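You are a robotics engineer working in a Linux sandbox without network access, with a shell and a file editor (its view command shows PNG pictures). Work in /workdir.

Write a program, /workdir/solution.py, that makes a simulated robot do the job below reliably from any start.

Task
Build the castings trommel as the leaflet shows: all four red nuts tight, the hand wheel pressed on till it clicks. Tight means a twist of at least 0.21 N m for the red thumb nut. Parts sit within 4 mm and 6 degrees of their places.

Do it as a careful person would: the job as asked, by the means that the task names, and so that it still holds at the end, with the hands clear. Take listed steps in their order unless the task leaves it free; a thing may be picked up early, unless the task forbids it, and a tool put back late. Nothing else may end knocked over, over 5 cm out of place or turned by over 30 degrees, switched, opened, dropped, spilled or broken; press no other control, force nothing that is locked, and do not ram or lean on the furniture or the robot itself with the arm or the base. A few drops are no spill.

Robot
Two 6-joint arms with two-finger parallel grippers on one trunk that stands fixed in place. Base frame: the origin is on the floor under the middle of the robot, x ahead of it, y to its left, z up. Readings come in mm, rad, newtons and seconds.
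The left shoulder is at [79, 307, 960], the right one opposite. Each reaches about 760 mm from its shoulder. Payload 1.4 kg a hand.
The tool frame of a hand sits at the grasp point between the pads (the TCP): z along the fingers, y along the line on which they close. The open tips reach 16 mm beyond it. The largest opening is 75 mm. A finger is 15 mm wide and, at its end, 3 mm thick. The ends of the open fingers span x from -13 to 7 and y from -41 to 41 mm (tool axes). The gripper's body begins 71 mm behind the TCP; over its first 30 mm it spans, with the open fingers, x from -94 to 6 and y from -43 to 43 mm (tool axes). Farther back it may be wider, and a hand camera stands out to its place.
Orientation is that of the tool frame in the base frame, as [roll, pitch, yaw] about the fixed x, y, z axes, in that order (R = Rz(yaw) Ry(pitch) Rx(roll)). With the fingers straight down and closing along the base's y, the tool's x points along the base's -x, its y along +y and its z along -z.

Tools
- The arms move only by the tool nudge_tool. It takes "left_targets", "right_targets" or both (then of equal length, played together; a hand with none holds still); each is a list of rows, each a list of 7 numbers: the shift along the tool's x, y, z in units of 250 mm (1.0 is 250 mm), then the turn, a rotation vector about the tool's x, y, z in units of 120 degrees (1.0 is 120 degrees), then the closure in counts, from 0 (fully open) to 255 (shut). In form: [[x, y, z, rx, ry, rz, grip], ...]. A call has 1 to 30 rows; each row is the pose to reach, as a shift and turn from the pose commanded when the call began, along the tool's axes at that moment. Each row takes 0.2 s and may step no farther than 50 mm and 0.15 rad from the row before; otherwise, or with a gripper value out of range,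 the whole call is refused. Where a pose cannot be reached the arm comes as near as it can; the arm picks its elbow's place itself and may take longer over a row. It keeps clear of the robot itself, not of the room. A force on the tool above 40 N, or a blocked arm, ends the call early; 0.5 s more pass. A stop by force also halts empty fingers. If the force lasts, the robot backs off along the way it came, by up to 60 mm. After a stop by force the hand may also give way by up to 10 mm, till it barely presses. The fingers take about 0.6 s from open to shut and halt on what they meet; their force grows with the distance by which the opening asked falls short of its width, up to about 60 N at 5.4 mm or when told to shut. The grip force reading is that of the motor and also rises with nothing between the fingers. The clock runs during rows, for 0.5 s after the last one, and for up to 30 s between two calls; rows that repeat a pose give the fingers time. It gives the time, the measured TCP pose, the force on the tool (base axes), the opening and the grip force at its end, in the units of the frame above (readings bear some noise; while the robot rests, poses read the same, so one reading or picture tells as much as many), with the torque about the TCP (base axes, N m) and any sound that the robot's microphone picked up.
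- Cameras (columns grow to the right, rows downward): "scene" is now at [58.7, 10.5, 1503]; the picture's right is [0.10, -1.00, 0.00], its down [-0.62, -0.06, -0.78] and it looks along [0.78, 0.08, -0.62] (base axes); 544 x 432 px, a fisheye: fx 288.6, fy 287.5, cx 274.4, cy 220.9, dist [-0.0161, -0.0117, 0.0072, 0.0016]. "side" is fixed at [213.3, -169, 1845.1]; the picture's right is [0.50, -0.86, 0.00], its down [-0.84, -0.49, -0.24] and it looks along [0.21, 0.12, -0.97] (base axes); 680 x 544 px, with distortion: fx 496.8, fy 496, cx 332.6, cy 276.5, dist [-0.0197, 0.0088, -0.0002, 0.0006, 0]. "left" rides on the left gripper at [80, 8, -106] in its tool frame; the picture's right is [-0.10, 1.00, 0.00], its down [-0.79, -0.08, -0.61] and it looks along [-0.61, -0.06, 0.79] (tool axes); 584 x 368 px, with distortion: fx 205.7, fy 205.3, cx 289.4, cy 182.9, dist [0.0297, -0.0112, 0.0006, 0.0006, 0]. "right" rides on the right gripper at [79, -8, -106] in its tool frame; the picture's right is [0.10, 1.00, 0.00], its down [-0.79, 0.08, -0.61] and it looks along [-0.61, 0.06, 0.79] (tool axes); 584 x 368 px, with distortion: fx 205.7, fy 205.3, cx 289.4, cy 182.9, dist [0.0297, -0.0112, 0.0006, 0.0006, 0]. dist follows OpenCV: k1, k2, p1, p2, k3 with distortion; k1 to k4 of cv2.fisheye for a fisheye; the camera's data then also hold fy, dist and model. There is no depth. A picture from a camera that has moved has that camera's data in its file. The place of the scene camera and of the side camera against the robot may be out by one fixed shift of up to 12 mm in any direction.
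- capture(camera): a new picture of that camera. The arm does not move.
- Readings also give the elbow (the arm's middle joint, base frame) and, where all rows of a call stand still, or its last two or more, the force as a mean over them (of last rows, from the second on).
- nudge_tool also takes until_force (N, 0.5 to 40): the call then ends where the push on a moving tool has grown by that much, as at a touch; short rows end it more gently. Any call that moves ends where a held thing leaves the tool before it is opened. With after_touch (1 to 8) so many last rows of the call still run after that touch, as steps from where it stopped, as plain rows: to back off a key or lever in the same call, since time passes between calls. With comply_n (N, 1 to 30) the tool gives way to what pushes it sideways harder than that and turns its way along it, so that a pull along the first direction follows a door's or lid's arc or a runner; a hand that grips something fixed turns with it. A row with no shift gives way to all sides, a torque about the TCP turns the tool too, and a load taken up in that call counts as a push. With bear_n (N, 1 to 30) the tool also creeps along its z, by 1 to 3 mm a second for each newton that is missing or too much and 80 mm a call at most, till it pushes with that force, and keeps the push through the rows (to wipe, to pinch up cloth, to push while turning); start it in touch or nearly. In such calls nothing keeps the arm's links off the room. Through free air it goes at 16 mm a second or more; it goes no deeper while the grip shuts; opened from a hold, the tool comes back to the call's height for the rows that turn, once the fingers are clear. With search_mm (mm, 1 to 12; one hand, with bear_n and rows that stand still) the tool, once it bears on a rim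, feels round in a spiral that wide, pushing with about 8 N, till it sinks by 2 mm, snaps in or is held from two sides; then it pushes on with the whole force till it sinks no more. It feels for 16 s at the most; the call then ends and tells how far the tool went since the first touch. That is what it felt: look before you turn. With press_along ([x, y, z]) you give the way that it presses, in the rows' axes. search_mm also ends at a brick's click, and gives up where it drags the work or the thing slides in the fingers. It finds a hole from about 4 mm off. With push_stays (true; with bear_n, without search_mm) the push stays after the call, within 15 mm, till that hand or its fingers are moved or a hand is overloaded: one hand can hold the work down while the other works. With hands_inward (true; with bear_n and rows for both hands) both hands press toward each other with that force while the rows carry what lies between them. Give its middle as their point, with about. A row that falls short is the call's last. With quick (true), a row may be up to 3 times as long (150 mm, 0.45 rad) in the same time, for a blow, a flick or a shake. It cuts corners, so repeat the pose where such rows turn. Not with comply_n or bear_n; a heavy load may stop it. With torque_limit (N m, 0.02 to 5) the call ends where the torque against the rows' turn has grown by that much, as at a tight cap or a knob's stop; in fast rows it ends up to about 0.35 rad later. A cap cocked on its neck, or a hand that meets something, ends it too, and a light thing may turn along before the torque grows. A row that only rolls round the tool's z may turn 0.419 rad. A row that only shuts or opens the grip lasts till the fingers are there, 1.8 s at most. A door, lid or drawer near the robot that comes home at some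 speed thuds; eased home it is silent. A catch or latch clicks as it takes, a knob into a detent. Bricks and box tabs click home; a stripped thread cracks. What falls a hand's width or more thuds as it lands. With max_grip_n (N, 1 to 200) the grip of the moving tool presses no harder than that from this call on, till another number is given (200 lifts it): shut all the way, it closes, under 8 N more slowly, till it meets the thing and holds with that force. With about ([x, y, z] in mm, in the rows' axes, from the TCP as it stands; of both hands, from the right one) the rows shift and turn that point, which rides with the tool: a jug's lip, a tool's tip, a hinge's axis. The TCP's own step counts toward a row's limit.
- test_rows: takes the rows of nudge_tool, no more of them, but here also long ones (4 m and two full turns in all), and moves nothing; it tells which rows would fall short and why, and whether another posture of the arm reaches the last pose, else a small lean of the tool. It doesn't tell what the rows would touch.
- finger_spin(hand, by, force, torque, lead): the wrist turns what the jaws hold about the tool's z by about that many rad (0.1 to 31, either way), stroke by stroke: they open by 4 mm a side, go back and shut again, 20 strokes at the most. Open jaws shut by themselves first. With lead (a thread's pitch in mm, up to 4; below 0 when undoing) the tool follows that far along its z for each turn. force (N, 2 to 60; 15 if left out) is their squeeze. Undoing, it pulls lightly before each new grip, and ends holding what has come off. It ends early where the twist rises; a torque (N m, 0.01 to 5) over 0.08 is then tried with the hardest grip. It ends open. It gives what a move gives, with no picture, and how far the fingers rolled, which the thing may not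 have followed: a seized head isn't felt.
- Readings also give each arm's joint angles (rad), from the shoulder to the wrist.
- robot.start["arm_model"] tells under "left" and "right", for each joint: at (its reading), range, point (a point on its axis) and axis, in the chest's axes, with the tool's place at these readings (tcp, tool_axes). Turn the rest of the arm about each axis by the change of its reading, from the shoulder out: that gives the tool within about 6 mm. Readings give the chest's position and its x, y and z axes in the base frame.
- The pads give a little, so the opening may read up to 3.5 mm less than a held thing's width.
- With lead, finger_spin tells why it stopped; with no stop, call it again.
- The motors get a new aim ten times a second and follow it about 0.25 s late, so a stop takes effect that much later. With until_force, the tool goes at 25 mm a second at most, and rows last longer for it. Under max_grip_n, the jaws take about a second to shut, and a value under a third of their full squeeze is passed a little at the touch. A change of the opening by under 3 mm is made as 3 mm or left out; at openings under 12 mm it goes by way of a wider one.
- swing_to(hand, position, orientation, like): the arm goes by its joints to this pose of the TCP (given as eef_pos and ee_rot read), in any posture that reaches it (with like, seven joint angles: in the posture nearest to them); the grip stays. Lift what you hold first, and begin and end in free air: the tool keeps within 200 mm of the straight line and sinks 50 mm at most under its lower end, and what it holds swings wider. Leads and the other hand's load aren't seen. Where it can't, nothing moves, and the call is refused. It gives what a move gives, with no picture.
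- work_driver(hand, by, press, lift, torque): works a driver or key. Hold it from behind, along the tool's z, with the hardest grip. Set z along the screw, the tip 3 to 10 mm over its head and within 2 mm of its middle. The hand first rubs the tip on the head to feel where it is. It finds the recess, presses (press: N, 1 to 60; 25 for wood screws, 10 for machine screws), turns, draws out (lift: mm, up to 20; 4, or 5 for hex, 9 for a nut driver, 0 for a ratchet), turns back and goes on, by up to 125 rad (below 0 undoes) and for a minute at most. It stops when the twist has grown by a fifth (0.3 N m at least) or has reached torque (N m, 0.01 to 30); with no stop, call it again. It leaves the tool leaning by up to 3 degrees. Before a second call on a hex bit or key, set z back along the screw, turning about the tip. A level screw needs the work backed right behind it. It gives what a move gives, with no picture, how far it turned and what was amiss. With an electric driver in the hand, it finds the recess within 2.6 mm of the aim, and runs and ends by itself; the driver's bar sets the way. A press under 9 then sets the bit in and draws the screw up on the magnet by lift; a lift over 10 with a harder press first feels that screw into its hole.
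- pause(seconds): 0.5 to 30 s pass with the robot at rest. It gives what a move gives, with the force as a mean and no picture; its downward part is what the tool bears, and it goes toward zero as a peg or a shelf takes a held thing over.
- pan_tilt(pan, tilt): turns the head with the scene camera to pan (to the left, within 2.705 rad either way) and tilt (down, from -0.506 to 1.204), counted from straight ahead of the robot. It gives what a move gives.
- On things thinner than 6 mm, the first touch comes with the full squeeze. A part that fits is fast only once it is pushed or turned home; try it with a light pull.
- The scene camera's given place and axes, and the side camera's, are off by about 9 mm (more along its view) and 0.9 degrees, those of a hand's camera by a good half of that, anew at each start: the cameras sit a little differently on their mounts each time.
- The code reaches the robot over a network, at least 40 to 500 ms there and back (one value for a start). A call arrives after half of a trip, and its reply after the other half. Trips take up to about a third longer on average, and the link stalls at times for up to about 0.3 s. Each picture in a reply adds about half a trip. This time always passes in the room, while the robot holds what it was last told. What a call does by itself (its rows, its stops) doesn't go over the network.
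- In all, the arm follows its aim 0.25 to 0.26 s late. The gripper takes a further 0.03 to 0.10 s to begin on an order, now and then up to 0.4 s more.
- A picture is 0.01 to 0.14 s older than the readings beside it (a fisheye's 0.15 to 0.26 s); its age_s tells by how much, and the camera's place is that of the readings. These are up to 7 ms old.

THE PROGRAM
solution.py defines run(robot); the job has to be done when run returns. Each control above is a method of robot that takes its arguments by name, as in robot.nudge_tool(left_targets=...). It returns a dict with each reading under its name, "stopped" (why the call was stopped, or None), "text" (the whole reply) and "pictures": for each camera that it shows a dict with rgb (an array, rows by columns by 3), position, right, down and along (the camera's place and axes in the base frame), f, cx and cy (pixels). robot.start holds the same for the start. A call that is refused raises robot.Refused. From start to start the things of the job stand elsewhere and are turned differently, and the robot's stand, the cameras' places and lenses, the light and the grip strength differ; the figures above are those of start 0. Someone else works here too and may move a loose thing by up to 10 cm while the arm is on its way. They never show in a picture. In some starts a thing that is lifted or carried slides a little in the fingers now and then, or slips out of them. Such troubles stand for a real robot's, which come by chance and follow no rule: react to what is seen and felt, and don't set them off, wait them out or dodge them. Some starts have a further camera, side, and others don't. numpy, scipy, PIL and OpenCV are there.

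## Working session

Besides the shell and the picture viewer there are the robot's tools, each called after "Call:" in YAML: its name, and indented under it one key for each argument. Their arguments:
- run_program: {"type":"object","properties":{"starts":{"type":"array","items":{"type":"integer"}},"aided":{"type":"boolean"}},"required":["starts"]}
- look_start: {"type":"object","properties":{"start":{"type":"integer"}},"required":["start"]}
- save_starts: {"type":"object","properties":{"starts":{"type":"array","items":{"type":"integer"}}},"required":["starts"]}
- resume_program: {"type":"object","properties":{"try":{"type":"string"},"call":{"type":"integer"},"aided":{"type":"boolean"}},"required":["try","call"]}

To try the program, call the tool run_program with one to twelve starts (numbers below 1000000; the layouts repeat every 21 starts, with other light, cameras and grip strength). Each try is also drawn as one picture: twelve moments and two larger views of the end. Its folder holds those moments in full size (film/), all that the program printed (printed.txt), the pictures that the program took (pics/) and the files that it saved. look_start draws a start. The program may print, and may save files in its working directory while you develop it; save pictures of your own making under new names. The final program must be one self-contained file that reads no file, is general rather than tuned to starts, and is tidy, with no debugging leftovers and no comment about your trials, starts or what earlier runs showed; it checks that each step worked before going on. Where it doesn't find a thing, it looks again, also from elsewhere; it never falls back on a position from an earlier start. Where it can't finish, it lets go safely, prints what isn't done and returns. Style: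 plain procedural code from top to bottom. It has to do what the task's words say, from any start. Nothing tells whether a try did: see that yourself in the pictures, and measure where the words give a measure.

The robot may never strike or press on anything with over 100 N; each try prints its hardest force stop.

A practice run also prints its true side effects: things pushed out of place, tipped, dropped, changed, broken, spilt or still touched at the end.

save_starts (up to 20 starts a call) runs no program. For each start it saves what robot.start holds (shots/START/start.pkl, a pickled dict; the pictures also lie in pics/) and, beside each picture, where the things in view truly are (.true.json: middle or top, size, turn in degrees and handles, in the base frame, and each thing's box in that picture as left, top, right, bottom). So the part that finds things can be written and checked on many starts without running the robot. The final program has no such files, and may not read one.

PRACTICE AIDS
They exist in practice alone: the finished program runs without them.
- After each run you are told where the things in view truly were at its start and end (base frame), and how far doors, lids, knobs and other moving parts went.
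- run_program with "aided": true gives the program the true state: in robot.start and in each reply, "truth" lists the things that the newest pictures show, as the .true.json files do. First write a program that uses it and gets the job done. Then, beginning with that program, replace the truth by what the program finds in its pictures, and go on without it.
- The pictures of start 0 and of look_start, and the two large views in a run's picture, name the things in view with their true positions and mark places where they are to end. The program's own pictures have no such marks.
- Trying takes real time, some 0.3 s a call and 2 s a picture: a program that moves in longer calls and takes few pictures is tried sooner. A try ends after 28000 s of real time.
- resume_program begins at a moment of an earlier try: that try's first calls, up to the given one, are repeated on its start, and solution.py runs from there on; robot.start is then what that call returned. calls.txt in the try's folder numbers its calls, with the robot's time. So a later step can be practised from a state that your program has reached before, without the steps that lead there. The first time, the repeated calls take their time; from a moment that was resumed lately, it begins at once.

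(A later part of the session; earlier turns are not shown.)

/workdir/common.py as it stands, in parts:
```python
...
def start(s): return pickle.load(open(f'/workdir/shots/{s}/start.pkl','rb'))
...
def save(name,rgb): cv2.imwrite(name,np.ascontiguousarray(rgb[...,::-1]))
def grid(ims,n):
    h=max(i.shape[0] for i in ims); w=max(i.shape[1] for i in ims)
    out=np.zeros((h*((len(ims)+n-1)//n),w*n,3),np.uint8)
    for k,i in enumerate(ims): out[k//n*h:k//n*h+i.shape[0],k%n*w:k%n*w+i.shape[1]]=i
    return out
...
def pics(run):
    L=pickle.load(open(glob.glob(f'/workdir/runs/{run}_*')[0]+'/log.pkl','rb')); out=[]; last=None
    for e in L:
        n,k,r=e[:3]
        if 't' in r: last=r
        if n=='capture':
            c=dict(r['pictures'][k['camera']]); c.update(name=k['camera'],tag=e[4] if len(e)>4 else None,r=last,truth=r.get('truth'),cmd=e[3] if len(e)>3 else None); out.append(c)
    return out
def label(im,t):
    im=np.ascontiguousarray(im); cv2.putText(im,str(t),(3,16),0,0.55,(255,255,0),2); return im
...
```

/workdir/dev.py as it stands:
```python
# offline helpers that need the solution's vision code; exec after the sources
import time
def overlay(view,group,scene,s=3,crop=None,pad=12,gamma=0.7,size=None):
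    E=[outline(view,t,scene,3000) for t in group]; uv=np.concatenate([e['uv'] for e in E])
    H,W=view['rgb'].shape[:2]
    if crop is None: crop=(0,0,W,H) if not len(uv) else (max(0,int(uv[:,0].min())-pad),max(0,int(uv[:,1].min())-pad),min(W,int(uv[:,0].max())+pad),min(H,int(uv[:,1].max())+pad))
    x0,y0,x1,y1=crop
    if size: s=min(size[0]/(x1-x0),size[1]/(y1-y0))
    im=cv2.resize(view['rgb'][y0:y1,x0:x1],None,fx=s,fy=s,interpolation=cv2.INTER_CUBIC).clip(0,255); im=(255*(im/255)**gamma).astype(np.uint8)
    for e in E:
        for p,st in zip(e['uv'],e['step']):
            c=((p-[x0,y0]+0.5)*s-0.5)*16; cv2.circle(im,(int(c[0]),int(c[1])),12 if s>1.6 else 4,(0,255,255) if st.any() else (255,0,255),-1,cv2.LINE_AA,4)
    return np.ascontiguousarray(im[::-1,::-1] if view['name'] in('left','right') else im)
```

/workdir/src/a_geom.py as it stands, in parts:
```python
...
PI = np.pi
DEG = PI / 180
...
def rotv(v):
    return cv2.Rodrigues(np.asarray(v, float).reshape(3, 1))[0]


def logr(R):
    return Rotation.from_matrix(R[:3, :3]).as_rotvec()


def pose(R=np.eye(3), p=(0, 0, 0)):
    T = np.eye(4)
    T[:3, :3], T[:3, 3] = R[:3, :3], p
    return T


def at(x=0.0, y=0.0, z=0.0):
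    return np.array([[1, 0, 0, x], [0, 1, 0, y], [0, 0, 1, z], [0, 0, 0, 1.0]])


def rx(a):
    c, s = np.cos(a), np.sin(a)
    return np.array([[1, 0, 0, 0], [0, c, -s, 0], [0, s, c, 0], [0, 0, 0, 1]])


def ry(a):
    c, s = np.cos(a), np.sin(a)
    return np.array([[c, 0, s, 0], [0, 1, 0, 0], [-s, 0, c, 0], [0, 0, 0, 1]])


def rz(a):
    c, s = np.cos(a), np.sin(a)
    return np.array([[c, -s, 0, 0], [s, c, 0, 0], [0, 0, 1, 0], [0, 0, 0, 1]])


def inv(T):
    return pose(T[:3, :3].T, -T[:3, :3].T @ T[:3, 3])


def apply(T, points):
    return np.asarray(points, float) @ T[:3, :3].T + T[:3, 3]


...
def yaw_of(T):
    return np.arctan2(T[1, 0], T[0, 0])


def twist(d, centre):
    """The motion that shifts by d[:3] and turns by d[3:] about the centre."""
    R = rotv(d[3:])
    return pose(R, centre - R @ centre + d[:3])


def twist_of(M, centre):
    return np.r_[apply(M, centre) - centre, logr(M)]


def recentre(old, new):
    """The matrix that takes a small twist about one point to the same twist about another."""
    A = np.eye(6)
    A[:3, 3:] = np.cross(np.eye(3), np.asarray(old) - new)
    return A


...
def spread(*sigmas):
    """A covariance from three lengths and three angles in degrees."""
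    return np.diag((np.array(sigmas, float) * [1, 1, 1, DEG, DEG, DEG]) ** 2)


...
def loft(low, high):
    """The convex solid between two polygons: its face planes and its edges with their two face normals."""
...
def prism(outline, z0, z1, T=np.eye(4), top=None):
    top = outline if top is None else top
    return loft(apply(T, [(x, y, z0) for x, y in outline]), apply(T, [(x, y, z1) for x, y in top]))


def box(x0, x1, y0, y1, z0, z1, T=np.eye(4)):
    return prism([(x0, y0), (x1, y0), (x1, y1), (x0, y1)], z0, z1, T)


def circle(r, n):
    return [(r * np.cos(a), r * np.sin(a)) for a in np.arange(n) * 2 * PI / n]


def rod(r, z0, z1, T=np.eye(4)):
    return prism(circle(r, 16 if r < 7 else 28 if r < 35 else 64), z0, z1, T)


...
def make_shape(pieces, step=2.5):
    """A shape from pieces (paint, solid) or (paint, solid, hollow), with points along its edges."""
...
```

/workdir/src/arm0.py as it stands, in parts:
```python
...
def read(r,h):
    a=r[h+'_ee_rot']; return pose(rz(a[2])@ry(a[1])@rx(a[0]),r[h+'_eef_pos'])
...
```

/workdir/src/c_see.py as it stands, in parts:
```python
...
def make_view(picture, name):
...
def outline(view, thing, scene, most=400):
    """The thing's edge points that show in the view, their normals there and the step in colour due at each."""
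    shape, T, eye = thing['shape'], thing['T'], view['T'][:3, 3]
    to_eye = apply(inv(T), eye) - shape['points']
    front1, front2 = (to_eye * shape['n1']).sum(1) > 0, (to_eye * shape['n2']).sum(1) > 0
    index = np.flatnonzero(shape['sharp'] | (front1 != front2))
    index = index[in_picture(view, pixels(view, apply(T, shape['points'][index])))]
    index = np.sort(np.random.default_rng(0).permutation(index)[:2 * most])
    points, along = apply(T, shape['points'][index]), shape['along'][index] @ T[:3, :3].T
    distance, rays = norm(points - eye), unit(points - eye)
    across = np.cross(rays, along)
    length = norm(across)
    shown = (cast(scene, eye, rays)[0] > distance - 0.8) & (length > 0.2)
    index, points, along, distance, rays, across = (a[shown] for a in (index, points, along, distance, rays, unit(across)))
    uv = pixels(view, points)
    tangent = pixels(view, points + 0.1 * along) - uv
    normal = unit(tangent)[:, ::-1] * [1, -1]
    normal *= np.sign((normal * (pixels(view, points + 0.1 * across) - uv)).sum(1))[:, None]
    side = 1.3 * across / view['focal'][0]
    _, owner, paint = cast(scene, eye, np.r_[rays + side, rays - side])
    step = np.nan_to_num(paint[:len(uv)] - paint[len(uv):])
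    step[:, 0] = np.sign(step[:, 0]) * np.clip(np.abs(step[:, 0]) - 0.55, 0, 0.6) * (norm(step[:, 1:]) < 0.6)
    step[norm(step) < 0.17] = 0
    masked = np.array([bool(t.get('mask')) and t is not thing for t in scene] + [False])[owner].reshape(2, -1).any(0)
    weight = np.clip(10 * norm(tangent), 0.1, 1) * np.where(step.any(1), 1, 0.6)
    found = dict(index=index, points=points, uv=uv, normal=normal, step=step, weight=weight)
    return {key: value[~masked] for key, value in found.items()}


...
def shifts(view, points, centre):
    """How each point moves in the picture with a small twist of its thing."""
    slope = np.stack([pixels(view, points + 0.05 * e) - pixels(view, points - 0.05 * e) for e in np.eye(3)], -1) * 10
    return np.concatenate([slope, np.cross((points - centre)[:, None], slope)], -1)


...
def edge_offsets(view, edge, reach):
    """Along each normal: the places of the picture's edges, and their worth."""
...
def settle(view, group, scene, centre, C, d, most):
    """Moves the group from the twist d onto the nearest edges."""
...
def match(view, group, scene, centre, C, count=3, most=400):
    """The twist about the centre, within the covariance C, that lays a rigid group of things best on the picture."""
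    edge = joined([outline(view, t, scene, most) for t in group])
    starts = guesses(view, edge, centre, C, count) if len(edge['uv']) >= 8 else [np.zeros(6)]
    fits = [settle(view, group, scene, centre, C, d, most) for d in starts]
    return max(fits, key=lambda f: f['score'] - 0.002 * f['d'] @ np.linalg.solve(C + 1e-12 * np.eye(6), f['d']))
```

View /workdir/tmp/a.png

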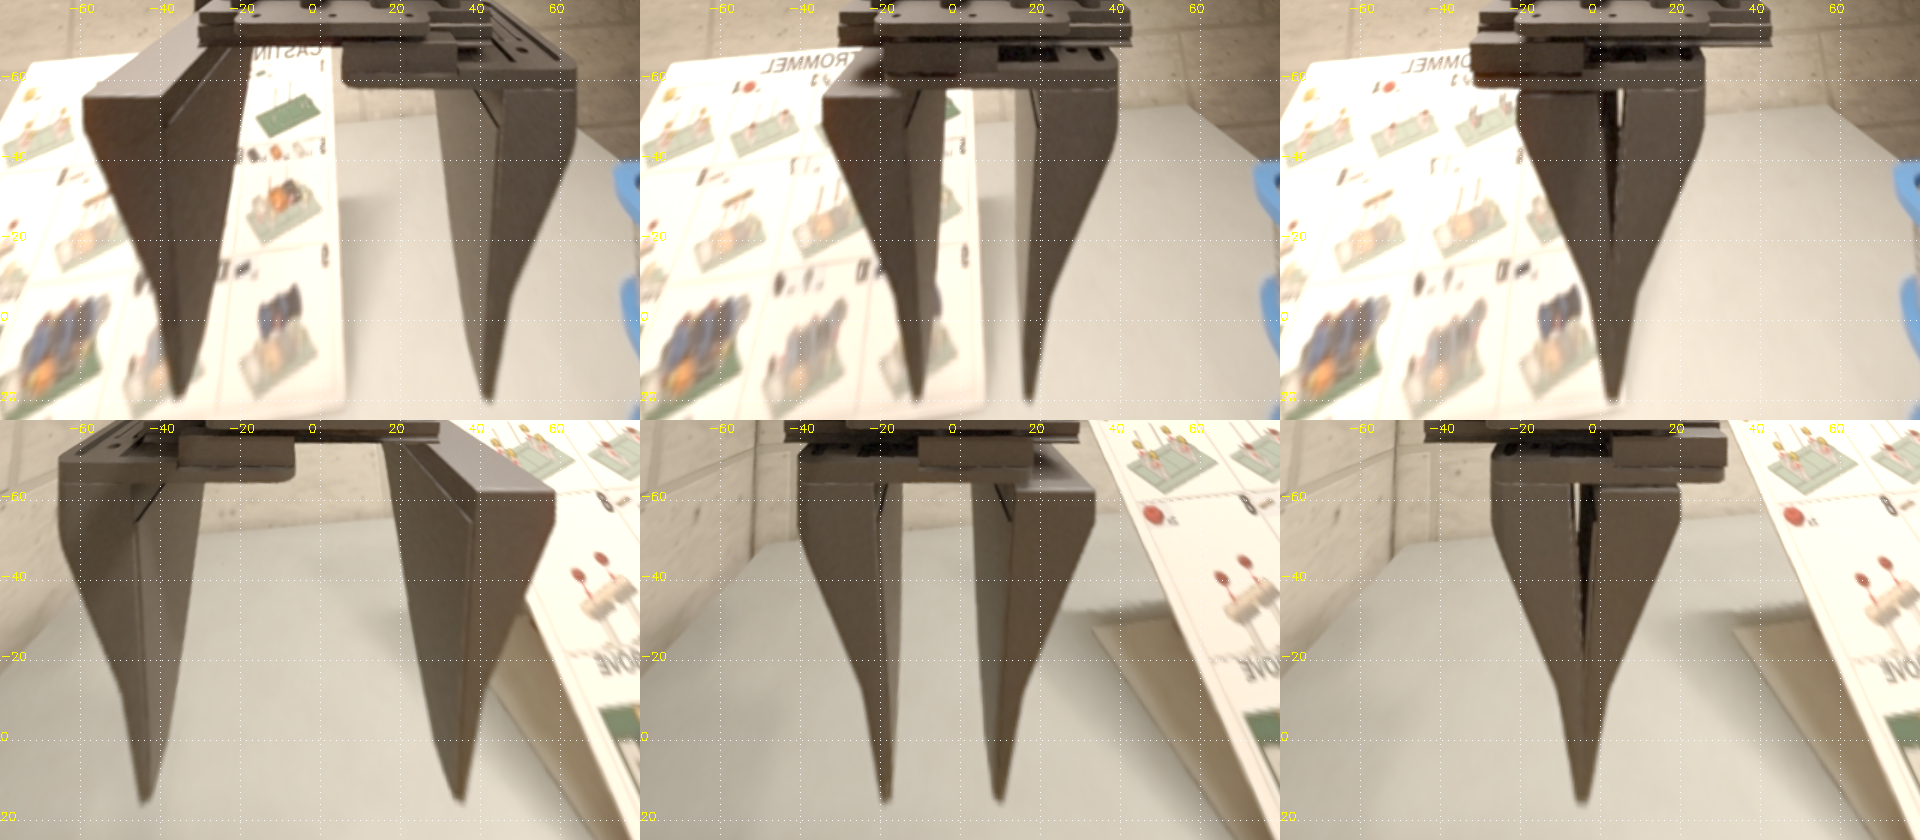

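```bash
cd /workdir; cat > pm.py <<'EOF'
# parametric models for offline fitting
PAINTS=dict(table=(0,0,0),wood=(0.1,0.16,0.24),green=(-0.8,-0.45,0.22),steel=(-0.3,-0.1,0.05),grey=(-0.15,0.02,0.03),white=(0.1,0.02,0.03),yellow=(-0.2,0.16,0.85),
  red=(-0.45,0.8,0.2),orange=(-0.3,0.6,0.5),black=(-1.3,0.02,0.03),blue=(-0.4,-0.5,-0.5),beech=(-0.15,0.32,0.45))
def rounded(a,b,r): return [(sx*(a-r+r*np.cos(t)),sy*(b-r+r*np.sin(t))) for sx,sy in ((1,1),(-1,1),(-1,-1),(1,-1)) for t in (np.arange(4)*PI/6)[::sx*sy]]
def fork(paint,T,w,t0,t1,z0,floor,top,slot,cw,ch):
    side=T@rz(PI/2)@rx(PI/2)
    return [(paint,box(t0,t1,-w,w,z0,floor,T))]+[(paint,prism([(s*slot,floor),(s*w,floor),(s*w,top),(s*(slot+cw),top),(s*slot,top-ch)],t0,t1,side)) for s in (1,-1)]
D={}; B={}
D['bed']=dict(h=10.,foot=1.0,rib=3.,stud=36.,sr=4.,sx=85.,rx=45.,ry=77.,rr=4.,kx=-129.,ko=14.,ki=10.,kh=32.,r1=67.5,r2=102.5,r3=150.,yr=58.,rw=1.5)
def f(h,foot,rib,stud,sr,sx,rx,ry,rr,kx,ko,ki,kh,r1,r2,r3,yr,rw):
    p=[('green',box(-152,152,-92,92,foot,h)),('green',box(kx-ko,kx+ko,-ko,ko,h,kh),box(kx-ki,kx+ki,-ki,ki,h,kh+.05))]
    p+=[('green',box(x-rw,x+rw,-yr-rw,yr+rw,h,h+rib)) for x in (-r2,-r1,0,r1,r2,r3)]
    for s in (1,-1):
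        p+=[('steel',rod(sr,h,stud,at(s*sx))),('steel',rod(rr,h,140,at(s*rx,ry)))]+[('green',box(a,b,s*yr-rw,s*yr+rw,h,h+rib)) for a,b in ((-r1+rw,r1-rw),(r2+rw,r3-rw))]
    return make_shape(p,3)
B['bed']=f
D['stand']=dict(h=10.,hole=5.,y=42.,w=11.5,t0=11.3,t1=15.,floor=40.,slot=3.7,cw=3.,ch=4.)
B['stand']=lambda h,hole,y,w,t0,t1,floor,slot,cw,ch: make_shape([('grey',box(-15,15,-58,58,0,h),rod(hole,-.05,h+.05))]+[q for a in (1,-1) for b in (1,-1) for q in fork('grey',at(0,a*y),w,b*t0,b*t1,h,floor,53,slot,cw,ch)],2)
D['roller']=dict(w=10.,t=1.6,r=15.,a=3.)
B['roller']=lambda w,t,r,a: make_shape([('yellow',rod(r,-w+t,w-t,ry(PI/2))),('steel',rod(a,-16,16,ry(PI/2)))]+[('yellow',rod(18,s*(w-t),s*w,ry(PI/2))) for s in (1,-1)],2)
D['nut']=dict(z=5.,c=8.,hole=4.5,r=15.,ch=1.5,k=0.12)
def hexa(r,k): return [(r*np.cos(a+b),r*np.sin(a+b)) for a in np.arange(6)*PI/3 for b in (-k,k)]
B['nut']=lambda z,c,hole,r,ch,k: make_shape([('red',prism(hexa(r,k),z,16-ch)),('red',prism(hexa(r,k),16-ch,16,top=hexa(r-ch*.9,k)),rod(hole,14,16.05)),('red',rod(c,0,z))],2)
D['post']=dict(hole=5.)
B['post']=lambda hole: make_shape([('white',rod(9,0,94),rod(hole,-.05,94.05))])
def pan(paint,a): return lambda t,r,fl: make_shape([(paint,prism(rounded(a,55,r),0,32),prism(rounded(a-t,55-t,r-t),fl,32.05))])
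for n,a in (('orange',30),('black',30),('white',20.5)): D[n]=dict(t=2.,r=5.,fl=2.); B[n]=pan(n,a)
D['brush']=dict(y0=0.,hx=45.,hy=10.,hole=5.,b0=9.,b1=75.,z0=4.,z1=12.,e=-19.)
B['brush']=lambda y0,hx,hy,hole,b0,b1,z0,z1,e: make_shape([q for s in (1,-1) for q in (('beech',box(0,s*78,y0,20,0,16),rod(hole,-.05,16.05,at(s*hx,hy))),('black',box(s*b0,s*b1,e,y0,z0,z1)))])
D['drum']=dict(t=12.,ri=44.,m0=87.,m1=95.,rm=56.,e0=170.,e1=182.,hub=11.,h1=192.,sh=5.)
B['drum']=lambda t,ri,m0,m1,rm,e0,e1,hub,h1,sh: make_shape([('blue',rod(r,a,b),rod(ri,a-.05,b+.05)) for r,a,b in ((56,0,t),(rm,m0,m1),(56,e0,e1))]+[('blue',rod(hub,e0,h1)),('steel',rod(sh,h1,204)),('grey',rod(47,t,e0),rod(46,t-.05,e0+.05))],4)
D['wheel']=dict(r=27.5,z0=13.,z1=25.,hub=11.,ch=2.)
B['wheel']=lambda r,z0,z1,hub,ch: make_shape([('black',rod(r,z0,z1-ch)),('black',prism(circle(r,28),z1-ch,z1,top=circle(r-ch*.9,28))),('black',rod(hub,0,z0))])
D['lboard']=dict(a=143.,b=170.,cx=79.,cy=64.,kx=-68.,ky=-80.,ko=14.,ki=10.,kh=29.,w=10.,t0=11.3,t1=15.,top=36.)
B['lboard']=lambda a,b,cx,cy,kx,ky,ko,ki,kh,w,t0,t1,top: make_shape([('wood',box(-a,a,-b,b,0,9)),('wood',box(-ko,ko,-ko,ko,9,kh,at(kx,ky)),box(-ki,ki,-ki,ki,9,kh+.05,at(kx,ky)))]+[q for i in (1,-1) for j in (1,-1) for s in (1,-1) for q in fork('wood',at(cx+31*i,cy+33*j),w,s*t0,s*t1,9,26,top,3.5,2.5,3)],4)
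D['rboard']=dict(a=143.,b=170.)
B['rboard']=lambda a,b: make_shape([('wood',box(-a,a,-b,b,0,9))],4)
D['finger']=dict(x0=2.,x1=-16.,x2=-30.,x3=-56.,f0=5.5,f1=6.,f3=6.,i0=0.,i1=0.,i3=1.5,o0=2.,o1=6.,o2=14.5,o3=23.,z0=16.,z1=-10.,z3=-49.)
def f(x0,x1,x2,x3,f0,f1,f3,i0,i1,i3,o0,o1,o2,o3,z0,z1,z3,s=1):
    cuts=[[(a,s*i,z),(b,s*i,z),(b,s*o,z),(a,s*o,z)] for a,b,i,o,z in ((x0,f0,i0,o0,z0),(x1,f1,i1,o1,z1),(x2,(f1+f3)/2,(i1+i3)/2,o2,(z1+z3)/2),(x3,f3,i3,o3,z3))]
    return make_shape([('black',loft(a,b)) for a,b in zip(cuts,cuts[1:])],1.5)
B['finger']=f
D['hopper']=dict(lx=-7.,l=9.,t=2.,fz0=90.,fz1=75.,sz=92.,tx=5.,bx=-30.)
def f(lx,l,t,fz0,fz1,sz,tx,bx):
    side=rx(PI/2); k=(fz1-fz0)/(30-bx)
    return make_shape([('grey',box(lx-l,lx+l,-l,l,0,fz0+k*(lx+l-bx)+1.5)),('grey',prism([(bx,fz0),(30,fz1),(30,sz),(tx,130),(-30,130)],-28,28,side),prism([(bx+t,fz0+t+k*t),(30.05,fz1+t),(30.05,sz+.02),(tx+.03,130.05),(-30+t,130.05)],-28+t,28-t,side))])
B['hopper']=f
import os
if os.path.exists('/workdir/dims.json'):
    for k,v in json.load(open('/workdir/dims.json')).items():
        if k in D: D[k].update({a:b for a,b in v.items() if a in D[k]})
MOUNT={'left':pose(rotv([-.4966,-.5472,1.601]),[79.5,7.85,-105.9]),'right':pose(rotv([-.534,-.484,1.4153]),[79.5,-7.8,-106.9])}
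def dshape(build,d,k,S0):
    for e in (0.01,-0.01,0.002,-0.002):
        S=build(**dict(d,**{k:d[k]+e}))
        if len(S['points'])==len(S0['points']) and np.abs(S['points']-S0['points']).max()<1: return (S['points']-S0['points'])/e
    return 0*S0['points']
EOF
cat > tmp/ff.py <<'EOF'
import sys; sys.path.insert(0,'/workdir')
from common import *
exec(open('src/a_geom.py').read()+open('src/c_see.py').read()+open('dev.py').read()+open('pm.py').read())
G=[]
for h in ('left','right'):
    G.append([h,[(make_view(c,h),c['r'][h+'_width']) for c in pics('005') if c['tag']=='finger' and c['name']==h],np.eye(4),1.])
    for s in range(0,40): G.append([h,[(make_view(start(s)['pictures'][h],h),75.)],np.eye(4),.3])
d=D['finger']; keys=list(d); C=spread(3.5,3.5,3.5,.35,.35,.35); d0=dict(d)
for it in range(5):
    bs={s:(lambda s:lambda **k:B['finger'](s=s,**k))(s) for s in (1,-1)}
    S={s:bs[s](**d) for s in bs}; dS={s:np.array([dshape(bs[s],d,k,S[s]) for k in keys]) for s in bs}
    H=np.eye(len(keys))/9;g=np.array([d0[k]-d[k] for k in keys])/9; sc=[]
    for gi in G:
        h,vs,M,w=gi; c=MOUNT[h][:3,3]; n=6+len(keys); A=np.zeros((n,n)); b=np.zeros(n); dd=twist_of(M,c)
        for v,wd in vs:
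            v['T']=MOUNT[h]; F=[dict(shape=S[s],T=at(0,s*wd/2)) for s in (1,-1)]
            f=match(v,F,F,c,C) if it==0 else settle(v,F,F,c,C,dd,400); e=f['edge']; v['slopes']={}
            Jp=np.array([dS[(1,-1)[m]][:,i]@J[:3] for m,i,J in zip(e['member'],e['index'],e['J'])]); J=np.c_[e['J'],Jp]
            A+=w*J.T@(J*e['used'][:,None]); b+=w*J.T@(e['used']*(e['miss']+e['J']@f['d']))
        sc.append(f['score']); A[:6,:6]+=np.linalg.inv(C); gi[2]=twist(np.linalg.solve(A[:6,:6],b[:6]),c)
        if f['score']<0.4: continue
        K=A[6:,:6]@np.linalg.inv(A[:6,:6]); H+=A[6:,6:]-K@A[:6,6:]; g+=b[6:]-K@b[:6]
    for k,x in zip(keys,np.linalg.solve(H,g)): d[k]+=x
    dd=np.array([twist_of(gi[2],MOUNT[gi[0]][:3,3]) for gi in G])/[1,1,1,DEG,DEG,DEG]
print({k:round(float(v),1) for k,v in d.items()},np.percentile(sc,[0,10,50,90]),dd.mean(0),dd.std(0),dd[0],dd[41],np.abs(dd).max(0))
json.dump(D,open('dims.json','w')); pickle.dump({G[i][0]:inv(G[i][2])@MOUNT[G[i][0]] for i in (0,41)},open('tmp/mount33.pkl','wb'))
ims=[]
for i,j in ((0,0),(41,1),(5,0),(50,0)):
    v,wd=G[i][1][j]; F=[dict(shape=S[s],T=G[i][2]@at(0,s*wd/2)) for s in (1,-1)]; ims.append(overlay(v,F,F,size=(800,400)))
save('tmp/a.png',grid(ims,2))
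EOF
time python3 tmp/ff.py
```

```text
{'x0': 2.0, 'x1': -16.0, 'x2': -30.0, 'x3': -56.0, 'f0': 5.5, 'f1': 6.0, 'f3': 6.0, 'i0': 0.0, 'i1': 0.0, 'i3': 1.5, 'o0': 2.0, 'o1': 6.0, 'o2': 14.5, 'o3': 23.0, 'z0': 16.0, 'z1': -10.0, 'z3': -49.0} [0.22 0.24 0.29 0.34] [ 0.66 -0.26  0.93  0.01  0.16  0.01] [3.32 3.19 4.17 0.18 0.13 0.12] [-0.62  2.69  5.79 -0.12  0.6  -0.14] [-0.14 -3.7  -0.89  0.2   0.75  0.26] [ 7.45  9.27 10.49  0.47  0.75  0.31]
real	0m15.035s
user	0m13.712s
sys	0m1.333s
```

View /workdir/tmp/a.png

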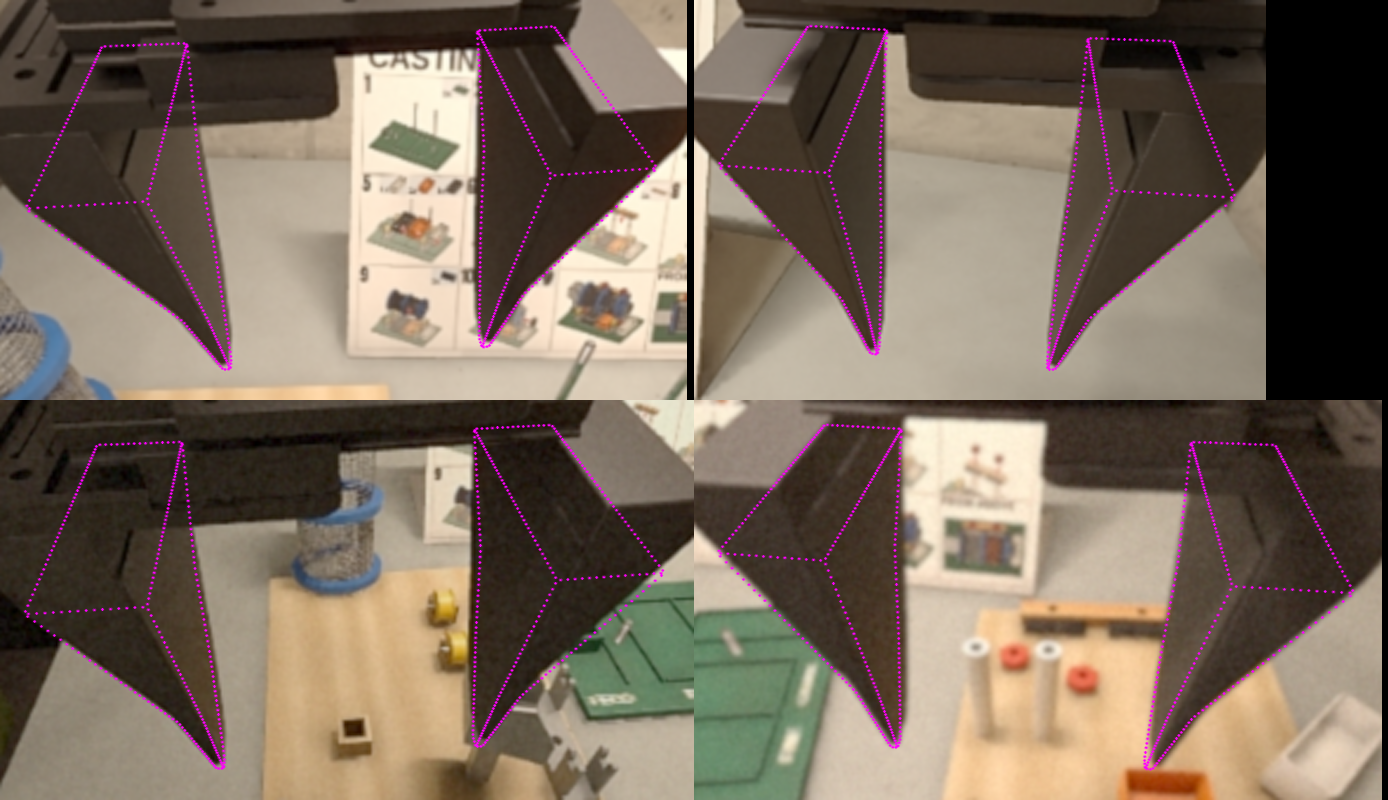

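```bash
cd /workdir; python3 - <<'EOF'
s=open('src/c_see.py').read()
s=s.replace("""    weight = np.clip(10""","""    if thing.get('rim'):
        masked |= ~step.any(1) | (shape['points'][index, 2] < thing['rim'])
    weight = np.clip(10""")
open('src/c_see.py','w').write(s)
s=open('tmp/ff.py').read()
s=s.replace("T=at(0,s*wd/2)) for s in (1,-1)]","T=at(0,s*wd/2),rim=-44) for s in (1,-1)]").replace("v,F,F,","v,F,F+BACK,").replace("G=[]","G=[];BACK=[dict(shape=make_shape([('table',box(-5000,5000,-5000,5000,60,80))],5000),T=np.eye(4))]").replace("@at(0,s*wd/2))","@at(0,s*wd/2),rim=-44)")
s=s.replace("range(5)","range(7)").replace("spread(3.5,3.5,3.5,.35,.35,.35)","spread(3.2,3.2,3.2,.3,.3,.3)")
open('tmp/ff.py','w').write(s)
EOF
python3 tmp/ff.py
cat > tmp/fs.py <<'EOF'
import sys; sys.path.insert(0,'/workdir')
from common import *
exec(open('src/a_geom.py').read()+open('src/c_see.py').read()+open('dev.py').read()+open('pm.py').read())
MT=pickle.load(open('tmp/mount33.pkl','rb'))
P=[c for i,c in enumerate(pics('004')) if (i<19 or 27<=i<=30 or 35<=i<50)]+[c for c in pics('005') if c['tag'] in('drum','hopper','push')]
S={k:B[k](**D[k]) for k in B}
table=dict(name='table',shape=make_shape([('table',box(-2000,2000,-2000,2000,-20,0))],2000),T=at(0,0,740))
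def th(n,x,y,z,a): return dict(name=n,shape=S[n],T=at(x,y,z)@rz(a*DEG))
W=[th('bed',439,70,740,-91),th('lboard',390,380,740,-90),th('rboard',392,-259,740,-89),th('stand',310,329,749,-90),th('post',409,-133,749,0),th('post',410,-183,749,0),th('black',254,-389,749,-21),th('orange',305,-270,749,-89),th('white',430,-392,749,-116),th('brush',554,-229,749,-89),th('nut',490,-282,749,-42)]+[th('roller',x,y,769,-90) for x in (421,487) for y in (270,332)]
W+=[th('hopper',343,488,749,-141),th('wheel',408,-292,749,0),dict(th('drum',0,0,0,0),T=at(532,546,849)@rx(-9*DEG)@at(z=-102))]
FM={s:make_shape([('black',loft([(x,s*y,19) for x,y in((-3,-2),(8,-2),(8,5),(-3,5))],[(x,s*y,-55) for x,y in((-64,-2),(8,-2),(8,28),(-64,28))]))],500) for s in (1,-1)}
BODY=make_shape([('black',box(-94,8,-66,66,-101,-55))],500)
V=[]
for c in P:
    v=make_view(c,c['name']); v['w']=c['r'][c['name']+'_width']; v['tag']=c['tag']; v['c']=c; V.append(v)
def hand(v):
    T=v['T']@inv(MT[v['name']]); return [dict(shape=FM[s],T=T@at(0,s*v['w']/2),mask=1) for s in FM]+[dict(shape=BODY,T=T,mask=1)]
if __name__=='__main__':
  for i,v in enumerate(V):
    h=v['name']; R=v['given']@inv(MOUNT[h]); v['T']=R@MT[h]; c=R[:3,3]
    for C in (spread(7,7,7,2.5,2.5,2.5),spread(2,2,2,.5,.5,.5)):
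        f=match(v,W[:-3],W+[table]+hand(v),c,C,most=150); v['T']=inv(twist(f['d'],c))@v['T']
    E=inv(R)@v['T']@inv(MT[h]); Ew=twist_of(v['T']@inv(MT[h])@inv(R),c); v['slopes']={}
    print(i,h[0],v['tag'],'%.2f %d'%(f['score'],f['count']),np.round(Ew[:3],1),np.round(Ew[3:]/DEG,1),'tool',np.round(E[:3,3],1),np.round(logr(E)/DEG,1))
  pickle.dump([v['T'] for v in V],open('tmp/vt.pkl','wb'))
EOF
time python3 tmp/fs.py
```

```text
{'x0': -4.5, 'x1': -26.1, 'x2': -35.3, 'x3': -46.1, 'f0': 7.4, 'f1': 7.9, 'f3': 8.3, 'i0': -0.6, 'i1': 0.1, 'i3': 1.1, 'o0': 2.3, 'o1': 6.0, 'o2': 10.2, 'o3': 15.6, 'z0': 13.7, 'z1': -10.4, 'z3': -35.4} [0.37 0.55 0.61 0.64] [ 0.   -0.12  0.03  0.04 -0.01 -0.02] [3.67 2.92 4.57 0.14 0.11 0.11] [ 0.73  2.99  5.15 -0.03 -0.5  -0.1 ] [ 0.22 -3.93 -1.86  0.19  0.32  0.19] [ 8.22  8.36 11.04  0.4   0.5   0.27]
0 l bed 0.47 807 [-2.   7.1 -0.4] [1.6 2.6 0.9] tool [-1.1  7.3 -0.3] [-2.5  1.6 -1.2]
1 l bed 0.50 301 [-3.4  6.5 -8.6] [0.9 3.2 1.1] tool [10.1  0.5  5.2] [ 1.7  2.4 -1.8]
2 l bed 0.44 704 [ 0.3 13.7 -3.2] [2.3 2.1 0.9] tool [-5.3 11.7  5.6] [-3.1  0.7  0.3]
3 l bed 0.45 185 [ 1.3 15.8 -9.8] [2.1 1.9 0.8] tool [16.5  4.4  7.3] [0.4 2.9 0.7]
4 l sock 0.46 756 [-1.2  6.1  0.2] [0.6 3.  0.9] tool [ 0.6  6.2 -0.3] [-0.9  2.9 -1. ]
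5 l sock 0.50 559 [ 1.2  8.4 -2.9] [2.4 1.9 0.8] tool [-4.9  3.2  6.8] [-2.8 -1.1  0.9]
6 l sock 0.43 804 [ 1.   0.8 -8.9] [-1.1  4.   0.7] tool [3.3 5.8 6. ] [-1.1  2.9 -2.9]
7 l stand 0.42 399 [ 2.2 -0.1  2. ] [-0.8  3.3  1. ] tool [-1.9 -0.1 -2.3] [ 1.   3.3 -0.9]
8 l stand 0.39 603 [ 0.4  4.6 -2.7] [-0.2  2.4  0.8] tool [-1.9  0.5  4.9] [-2.3  0.6  0.8]
9 l stand 0.45 541 [ 2.6 -3.1  3.8] [-1.6  3.4  0.7] tool [-4.6 -2.7 -1.8] [ 2.7  1.2 -2.3]
10 l stand 0.42 548 [-1.  -3.  -3.9] [-2.3  3.8  1.2] tool [ 3.3 -1.8  3.4] [ 0.6  3.6 -2.7]
11 l roller 0.41 662 [-0.1 -2.4  4.3] [0.5 2.4 1.2] tool [ 2.  -2.3 -3.9] [-1.5  1.7 -1.6]
12 l roller 0.43 699 [-0.1  0.5  2. ] [0.7 2.5 0.8] tool [-0.9  0.9 -1.7] [-2.5  1.   0.2]
13 l roller 0.45 860 [-0.3 -0.7 -0.2] [-1.3  4.3  0.7] tool [-0.3 -0.4  0.5] [ 2.8 -0.3 -3.6]
14 l roller 0.37 624 [-1.7  0.1 -8.6] [-0.6  4.3  1.1] tool [7.1 0.8 5.1] [-0.8  4.2 -1.1]
15 l hopper 0.43 110 [ -2.5  -0.2 -18.9] [-3.3 -0.2  0.2] tool [-5.2 -4.1 17.9] [-0.5 -3.2 -0.6]
16 l hopper 0.67 92 [-12.8   1.   -8. ] [-3.3  3.9  1.9] tool [-5.4 13.2  5.1] [-5.2 -0.4  1.7]
17 l hopper 0.44 627 [ 1.1 -9.9 -5.1] [-1.4  2.3  0.7] tool [ 7.2 -8.4  1.6] [-0.7  2.6 -0.4]
18 l hopper 0.63 96 [-9.3  0.6  2.6] [-5.1  4.2  2.1] tool [-1.6  9.5  1.3] [-4.8  5.   0.4]
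19 r bed 0.47 403 [-0.  -3.6 -7.6] [-3.   0.6 -0.5] tool [-3.7 -3.2  6.9] [ 2.4 -2.   0.6]
20 r bed 0.49 267 [ -1.1 -10.2  -9.3] [-1.8  0.3 -0.8] tool [12.2 -4.2  5. ] [0.9 1.7 0.5]
21 r bed 0.45 852 [ 5.8 -6.1 -3.9] [-2.2 -1.2 -0.2] tool [-0.2  4.4  8.1] [-1.9  1.1 -1.3]
22 r bed 0.46 251 [  0.6  -8.7 -10.4] [-1.6 -0.6 -0.5] tool [11.2  0.1  7.6] [ 1.3  1.  -0.7]
23 r brush 0.46 457 [-0.7  3.   3.9] [-0.2  0.5  0. ] tool [ 3.8  0.4 -3.2] [ 0.5 -0.1  0.1]
24 r brush 0.35 224 [ 0.7  1.2 -5.6] [-2.5  2.6 -1.4] tool [3.2 1.  4.6] [ 2.6  2.8 -0.5]
25 r brush 0.44 413 [ 0.7 -2.8 -2.1] [-1.2  1.2  0.1] tool [-1.  -0.7  3.4] [ 1.3 -0.5 -1. ]
26 r wheel 0.31 568 [2.5 2.8 2. ] [-2.2  1.7 -0.7] tool [-0.3  3.8 -1.9] [2.6 0.2 1.2]
27 r wheel 0.38 409 [ 0.3 -1.5 -2.4] [-0.2  1.3 -0.2] tool [ 1.1 -0.8  2.5] [ 0.8  0.9 -0.7]
28 r wheel 0.42 702 [ 0.6  1.  -1.5] [-0.8  2.5  0.1] tool [ 0.4 -0.5  1.8] [-0.7  1.8  1.7]
29 r post 0.38 617 [ 2.3 -3.5 -0.6] [-1.2  1.5 -0.2] tool [-3. -3.  0.] [1.5 1.1 0.6]
30 r post 0.40 670 [ 1.5 -3.5 -7.1] [-0.8  2.3 -0.9] tool [ 1.4 -6.   5.2] [2.2 1.3 0.2]
31 r nut 0.25 418 [ -6.9 -13.4  13.5] [-2.8  1.1 -1.4] tool [ 12.4  11.4 -11.3] [-2.4  2.1  0.8]
32 r nut 0.54 650 [ 4.1 -4.1  0.2] [-1.8 -0.5  0.3] tool [-4.1  1.4  3.9] [ 0.1 -1.8 -0.6]
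33 r pans 0.36 739 [2.6 1.7 1.7] [-1.4  1.  -0.4] tool [-1.2  2.8 -1.8] [1.6 0.2 0.7]
34 r pans 0.46 930 [-0.  -0.1 -0.7] [-0.5  2.2 -0.2] tool [ 0.5 -0.1  0.5] [-1.2  1.4  1.3]
35 r pans 0.39 754 [-1.4  1.  -1. ] [-1.   1.8 -1. ] tool [1.8 0.9 0.5] [1.4 1.7 0.7]
36 r white 0.39 564 [2.1 1.1 2.2] [-1.5  1.7 -0.5] tool [-2.   0.3 -2.5] [0.8 2.1 0.5]
37 r white 0.47 709 [ 0.5  1.9 -1. ] [-0.3  2.4 -0.1] tool [-0.9  0.2  2. ] [-1.7  1.   1.4]
38 l drum 0.42 299 [ -1.8 -11.1   0.3] [-2.4  1.5  1.4] tool [ 6.6  9.1 -0.6] [-2.2  0.2 -2.3]
39 l drum 0.35 191 [ 1.6  1.3 -2.7] [-0.1  0.4  0.4] tool [-2.   0.8  2.7] [0.6 0.1 0.1]
40 l drum 0.51 482 [  1.2  -7.6 -11.6] [-3.   2.7  0.4] tool [ -3.9 -10.7   8.1] [ 3.4 -0.2 -2.3]
41 l drum 0.00 0 [ 0. -0.  0.] [-0.  0.  0.] tool [ 0. -0.  0.] [-0.  0. -0.]
42 l drum 0.00 0 [-0.  0. -0.] [ 0. -0. -0.] tool [0. 0. 0.] [-0. -0.  0.]
43 l drum 0.49 526 [-1.8 -6.1 -3.7] [-3.5  1.7  1.3] tool [0.7 6.7 3.1] [-3.3  0.2 -2.4]
44 l drum 0.82 54 [ -8.3  -0.8 -14.8] [-0.9  3.2  1.4] tool [14.4  8.2  3.4] [-2.6  2.2  1.2]
45 l hopper 0.67 59 [-0.2 -1.  -1.1] [-0.1  1.3 -0.5] tool [ 1.5  0.4 -0. ] [-0.4 -0.5  1.3]
46 l hopper 0.77 54 [-3.7 -0.9 -8.7] [-0.5  3.   1.2] tool [ 8.8 -2.4  2.5] [-1.2  2.3  2. ]
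47 l push 0.51 342 [-1.6  5.8 -2.6] [1.6 3.5 1.1] tool [5.3 3.4 1.9] [ 0.9  3.7 -1.2]
48 l push 0.49 374 [-1.6  6.8 -3.2] [1.4 3.6 1.3] tool [5.9 4.1 2.4] [ 1.   3.7 -1.4]
49 l push 0.52 275 [ 2.5 13.1 -4.8] [1.8 3.2 1.7] tool [ 7.9 11.1  3.7] [ 0.2  3.8 -1.4]
real	0m33.072s
user	0m33.517s
sys	0m0.174s
```

```bash
cd /workdir; cat > tmp/ba.py <<'EOF'
__name__='x'
exec(open('/workdir/tmp/fs.py').read())
for v,T in zip(V,pickle.load(open('tmp/vt.pkl','rb'))): v['T']=T; v['T0']=T
for t in W:
    t['T0']=t['T']; n=t['name']
    t['C']=spread(8,8,.02,.02,.02,1) if 'board' in n or n=='wheel' else spread(2,2,1,4,4,.1) if n=='drum' else spread(.35,.35,.3 if n=='roller' else .05,.05,.05,.3)
if os.path.exists('tmp/ba.pkl'):
    a,b=pickle.load(open('tmp/ba.pkl','rb'))
    for v,T in zip(V,a): v['T']=T
    for t,T in zip(W,b): t['T']=T
else:
  for n,i in (('wheel',26),('drum',43),('lboard',4),('rboard',29)):
    t=[t for t in W if t['name']==n][0]; c=apply(t['T'],t['shape']['centre']); f=match(V[i],[t],W+[table]+hand(V[i]),c,t['C']); t['T']=twist(f['d'],c)@t['T']; print(n,f['d'],f['score'])
keys=[(n,k) for n in D if n!='finger' for k in D[n]]; nv=6*len(V); nw=6*len(W); N=nv+nw+len(keys); D0={n:dict(D[n]) for n in D}
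for width in eval(sys.argv[1]):
    S={k:B[k](**D[k]) for k in B}; dS={n:np.array([dshape(B[n],D[n],k,S[n]) for k in D[n]]) for n in D if n!='finger'}
    for t in W: t['shape']=S[t['name']]
    H=np.zeros((N,N)); g=np.zeros(N); sc={}
    for i,v in enumerate(V):
        cv_=v['T'][:3,3]; scene=W+[table]+hand(v)
        for j,t in enumerate(W):
            e=outline(v,t,scene,350)
            if len(e['uv'])<5: continue
            ct=apply(t['T'],t['shape']['centre']); n=t['name']
            Jt=(shifts(v,e['points'],ct)*e['normal'][...,None]).sum(1); Jv=-Jt@recentre(cv_,ct)
            Jp=np.einsum('kni,ni->nk',dS[n][:,e['index']],Jt[:,:3]@t['T'][:3,:3])
            pl,wo=edge_offsets(v,e,int(3*width)+1); w=wo*np.exp(-.5*(pl/width)**2); tot=w.sum(1); miss=(w*pl).sum(1)/(tot+1e-9); wt=e['weight']*tot/(tot+.25)/width**2*.3
            idx=np.r_[6*i:6*i+6,nv+6*j:nv+6*j+6,[nv+nw+keys.index((n,k)) for k in D[n]]]; J=np.c_[Jv,Jt,Jp]
            H[np.ix_(idx,idx)]+=J.T@(J*wt[:,None]); g[idx]+=J.T@(wt*miss); sc.setdefault(n,[]).append((w.max(1)@e['weight'],e['weight'].sum()))
        I=np.linalg.inv(spread(15,15,15,4,4,4)); H[6*i:6*i+6,6*i:6*i+6]+=I; g[6*i:6*i+6]+=I@twist_of(v['T0']@inv(v['T']),cv_)
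    for j,t in enumerate(W):
        s=slice(nv+6*j,nv+6*j+6); I=np.linalg.inv(t['C'])*5; H[s,s]+=I; g[s]+=I@twist_of(t['T0']@inv(t['T']),apply(t['T'],t['shape']['centre']))
    for m,(n,k) in enumerate(keys): H[nv+nw+m,nv+nw+m]+=1; g[nv+nw+m]+=.3*(D0[n][k]-D[n][k])
    x=np.linalg.solve(H,g)*1.3
    for i,v in enumerate(V): v['T']=twist(x[6*i:6*i+6],v['T'][:3,3])@v['T']
    for j,t in enumerate(W): t['T']=twist(x[nv+6*j:nv+6*j+6],apply(t['T'],t['shape']['centre']))@t['T']
    for m,(n,k) in enumerate(keys): D[n][k]+=x[nv+nw+m]
for n in sc: print(n,'%.2f'%(np.sum(sc[n],0)[0]/np.sum(sc[n],0)[1]),' '.join('%s=%.1f'%kv for kv in D[n].items()))
for t in W[:3]: print(t['name'],t['T'][:3,3],yaw_of(t['T'])/DEG)
json.dump(D,open('dims.json','w')); pickle.dump(([v['T'] for v in V],[t['T'] for t in W]),open('tmp/ba.pkl','wb'))
ims=[]
for n,i in eval(sys.argv[2]): ims.append(label(overlay(V[i],[t for t in W if t['name']==n],W+[table]+hand(V[i]),size=(470,330)),n))
save('tmp/a.png',grid(ims,4))
EOF
time python3 tmp/ba.py "[2.5,2,2,1.5,1.5,1.2,1,1,.8,.8]" "[('hopper',16),('hopper',15),('hopper',45),('hopper',46),('drum',40),('drum',44),('wheel',28),('nut',25),('stand',8),('lboard',11),('brush',24),('bed',47)]"
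```

```text
wheel [11.4   4.09  0.   -0.   -0.   -0.  ] 0.455820063911583
drum [-2.88  4.17  0.68  0.02 -0.01  0.  ] 0.40491562110543244
lboard [ 2.63  5.88 -0.    0.    0.   -0.01] 0.3464064576443481
rboard [ 2.07  7.07  0.   -0.   -0.   -0.01] 0.4971698246932702
bed 0.60 h=13.2 foot=4.0 rib=4.2 stud=40.5 sr=3.5 sx=84.9 rx=45.0 ry=76.3 rr=3.7 kx=-129.7 ko=13.8 ki=10.8 kh=36.1 r1=67.8 r2=102.2 r3=151.2 yr=58.3 rw=0.3
lboard 0.47 a=141.7 b=175.7 cx=81.3 cy=58.9 kx=-68.5 ky=-83.1 ko=13.7 ki=10.2 kh=28.6 w=11.0 t0=12.3 t1=12.6 top=35.7
rboard 0.55 a=141.8 b=175.6
stand 0.54 h=11.9 hole=5.2 y=42.0 w=11.0 t0=10.6 t1=14.9 floor=41.4 slot=4.1 cw=2.4 ch=4.0
post 0.50 hole=4.6
brush 0.71 y0=-1.7 hx=45.0 hy=9.0 hole=5.1 b0=10.5 b1=73.9 z0=0.3 z1=11.3 e=-19.1
nut 0.74 z=6.2 c=8.8 hole=4.3 r=15.0 ch=1.4 k=0.4
roller 0.63 w=8.9 t=0.1 r=16.0 a=3.0
drum 0.48 t=11.9 ri=42.9 m0=85.5 m1=95.8 rm=56.1 e0=169.9 e1=180.4 hub=11.9 h1=191.8 sh=5.2
black 0.62 t=0.2 r=5.6 fl=-0.1
orange 0.63 t=1.2 r=4.3 fl=1.0
hopper 0.36 lx=-4.3 l=8.9 t=0.8 fz0=87.2 fz1=72.3 sz=93.0 tx=7.4 bx=-30.2
white 0.55 t=0.1 r=5.3 fl=2.0
wheel 0.53 r=27.3 z0=14.7 z1=23.9 hub=12.0 ch=0.6
bed [438.87  70.01 740.  ] -90.98184540091566
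lboard [396.28 384.87 740.  ] -89.92048947836753
rboard [ 403.3  -250.75  740.  ] -89.47254158209725
real	1m9.492s
user	2m4.178s
sys	0m1.527s
```

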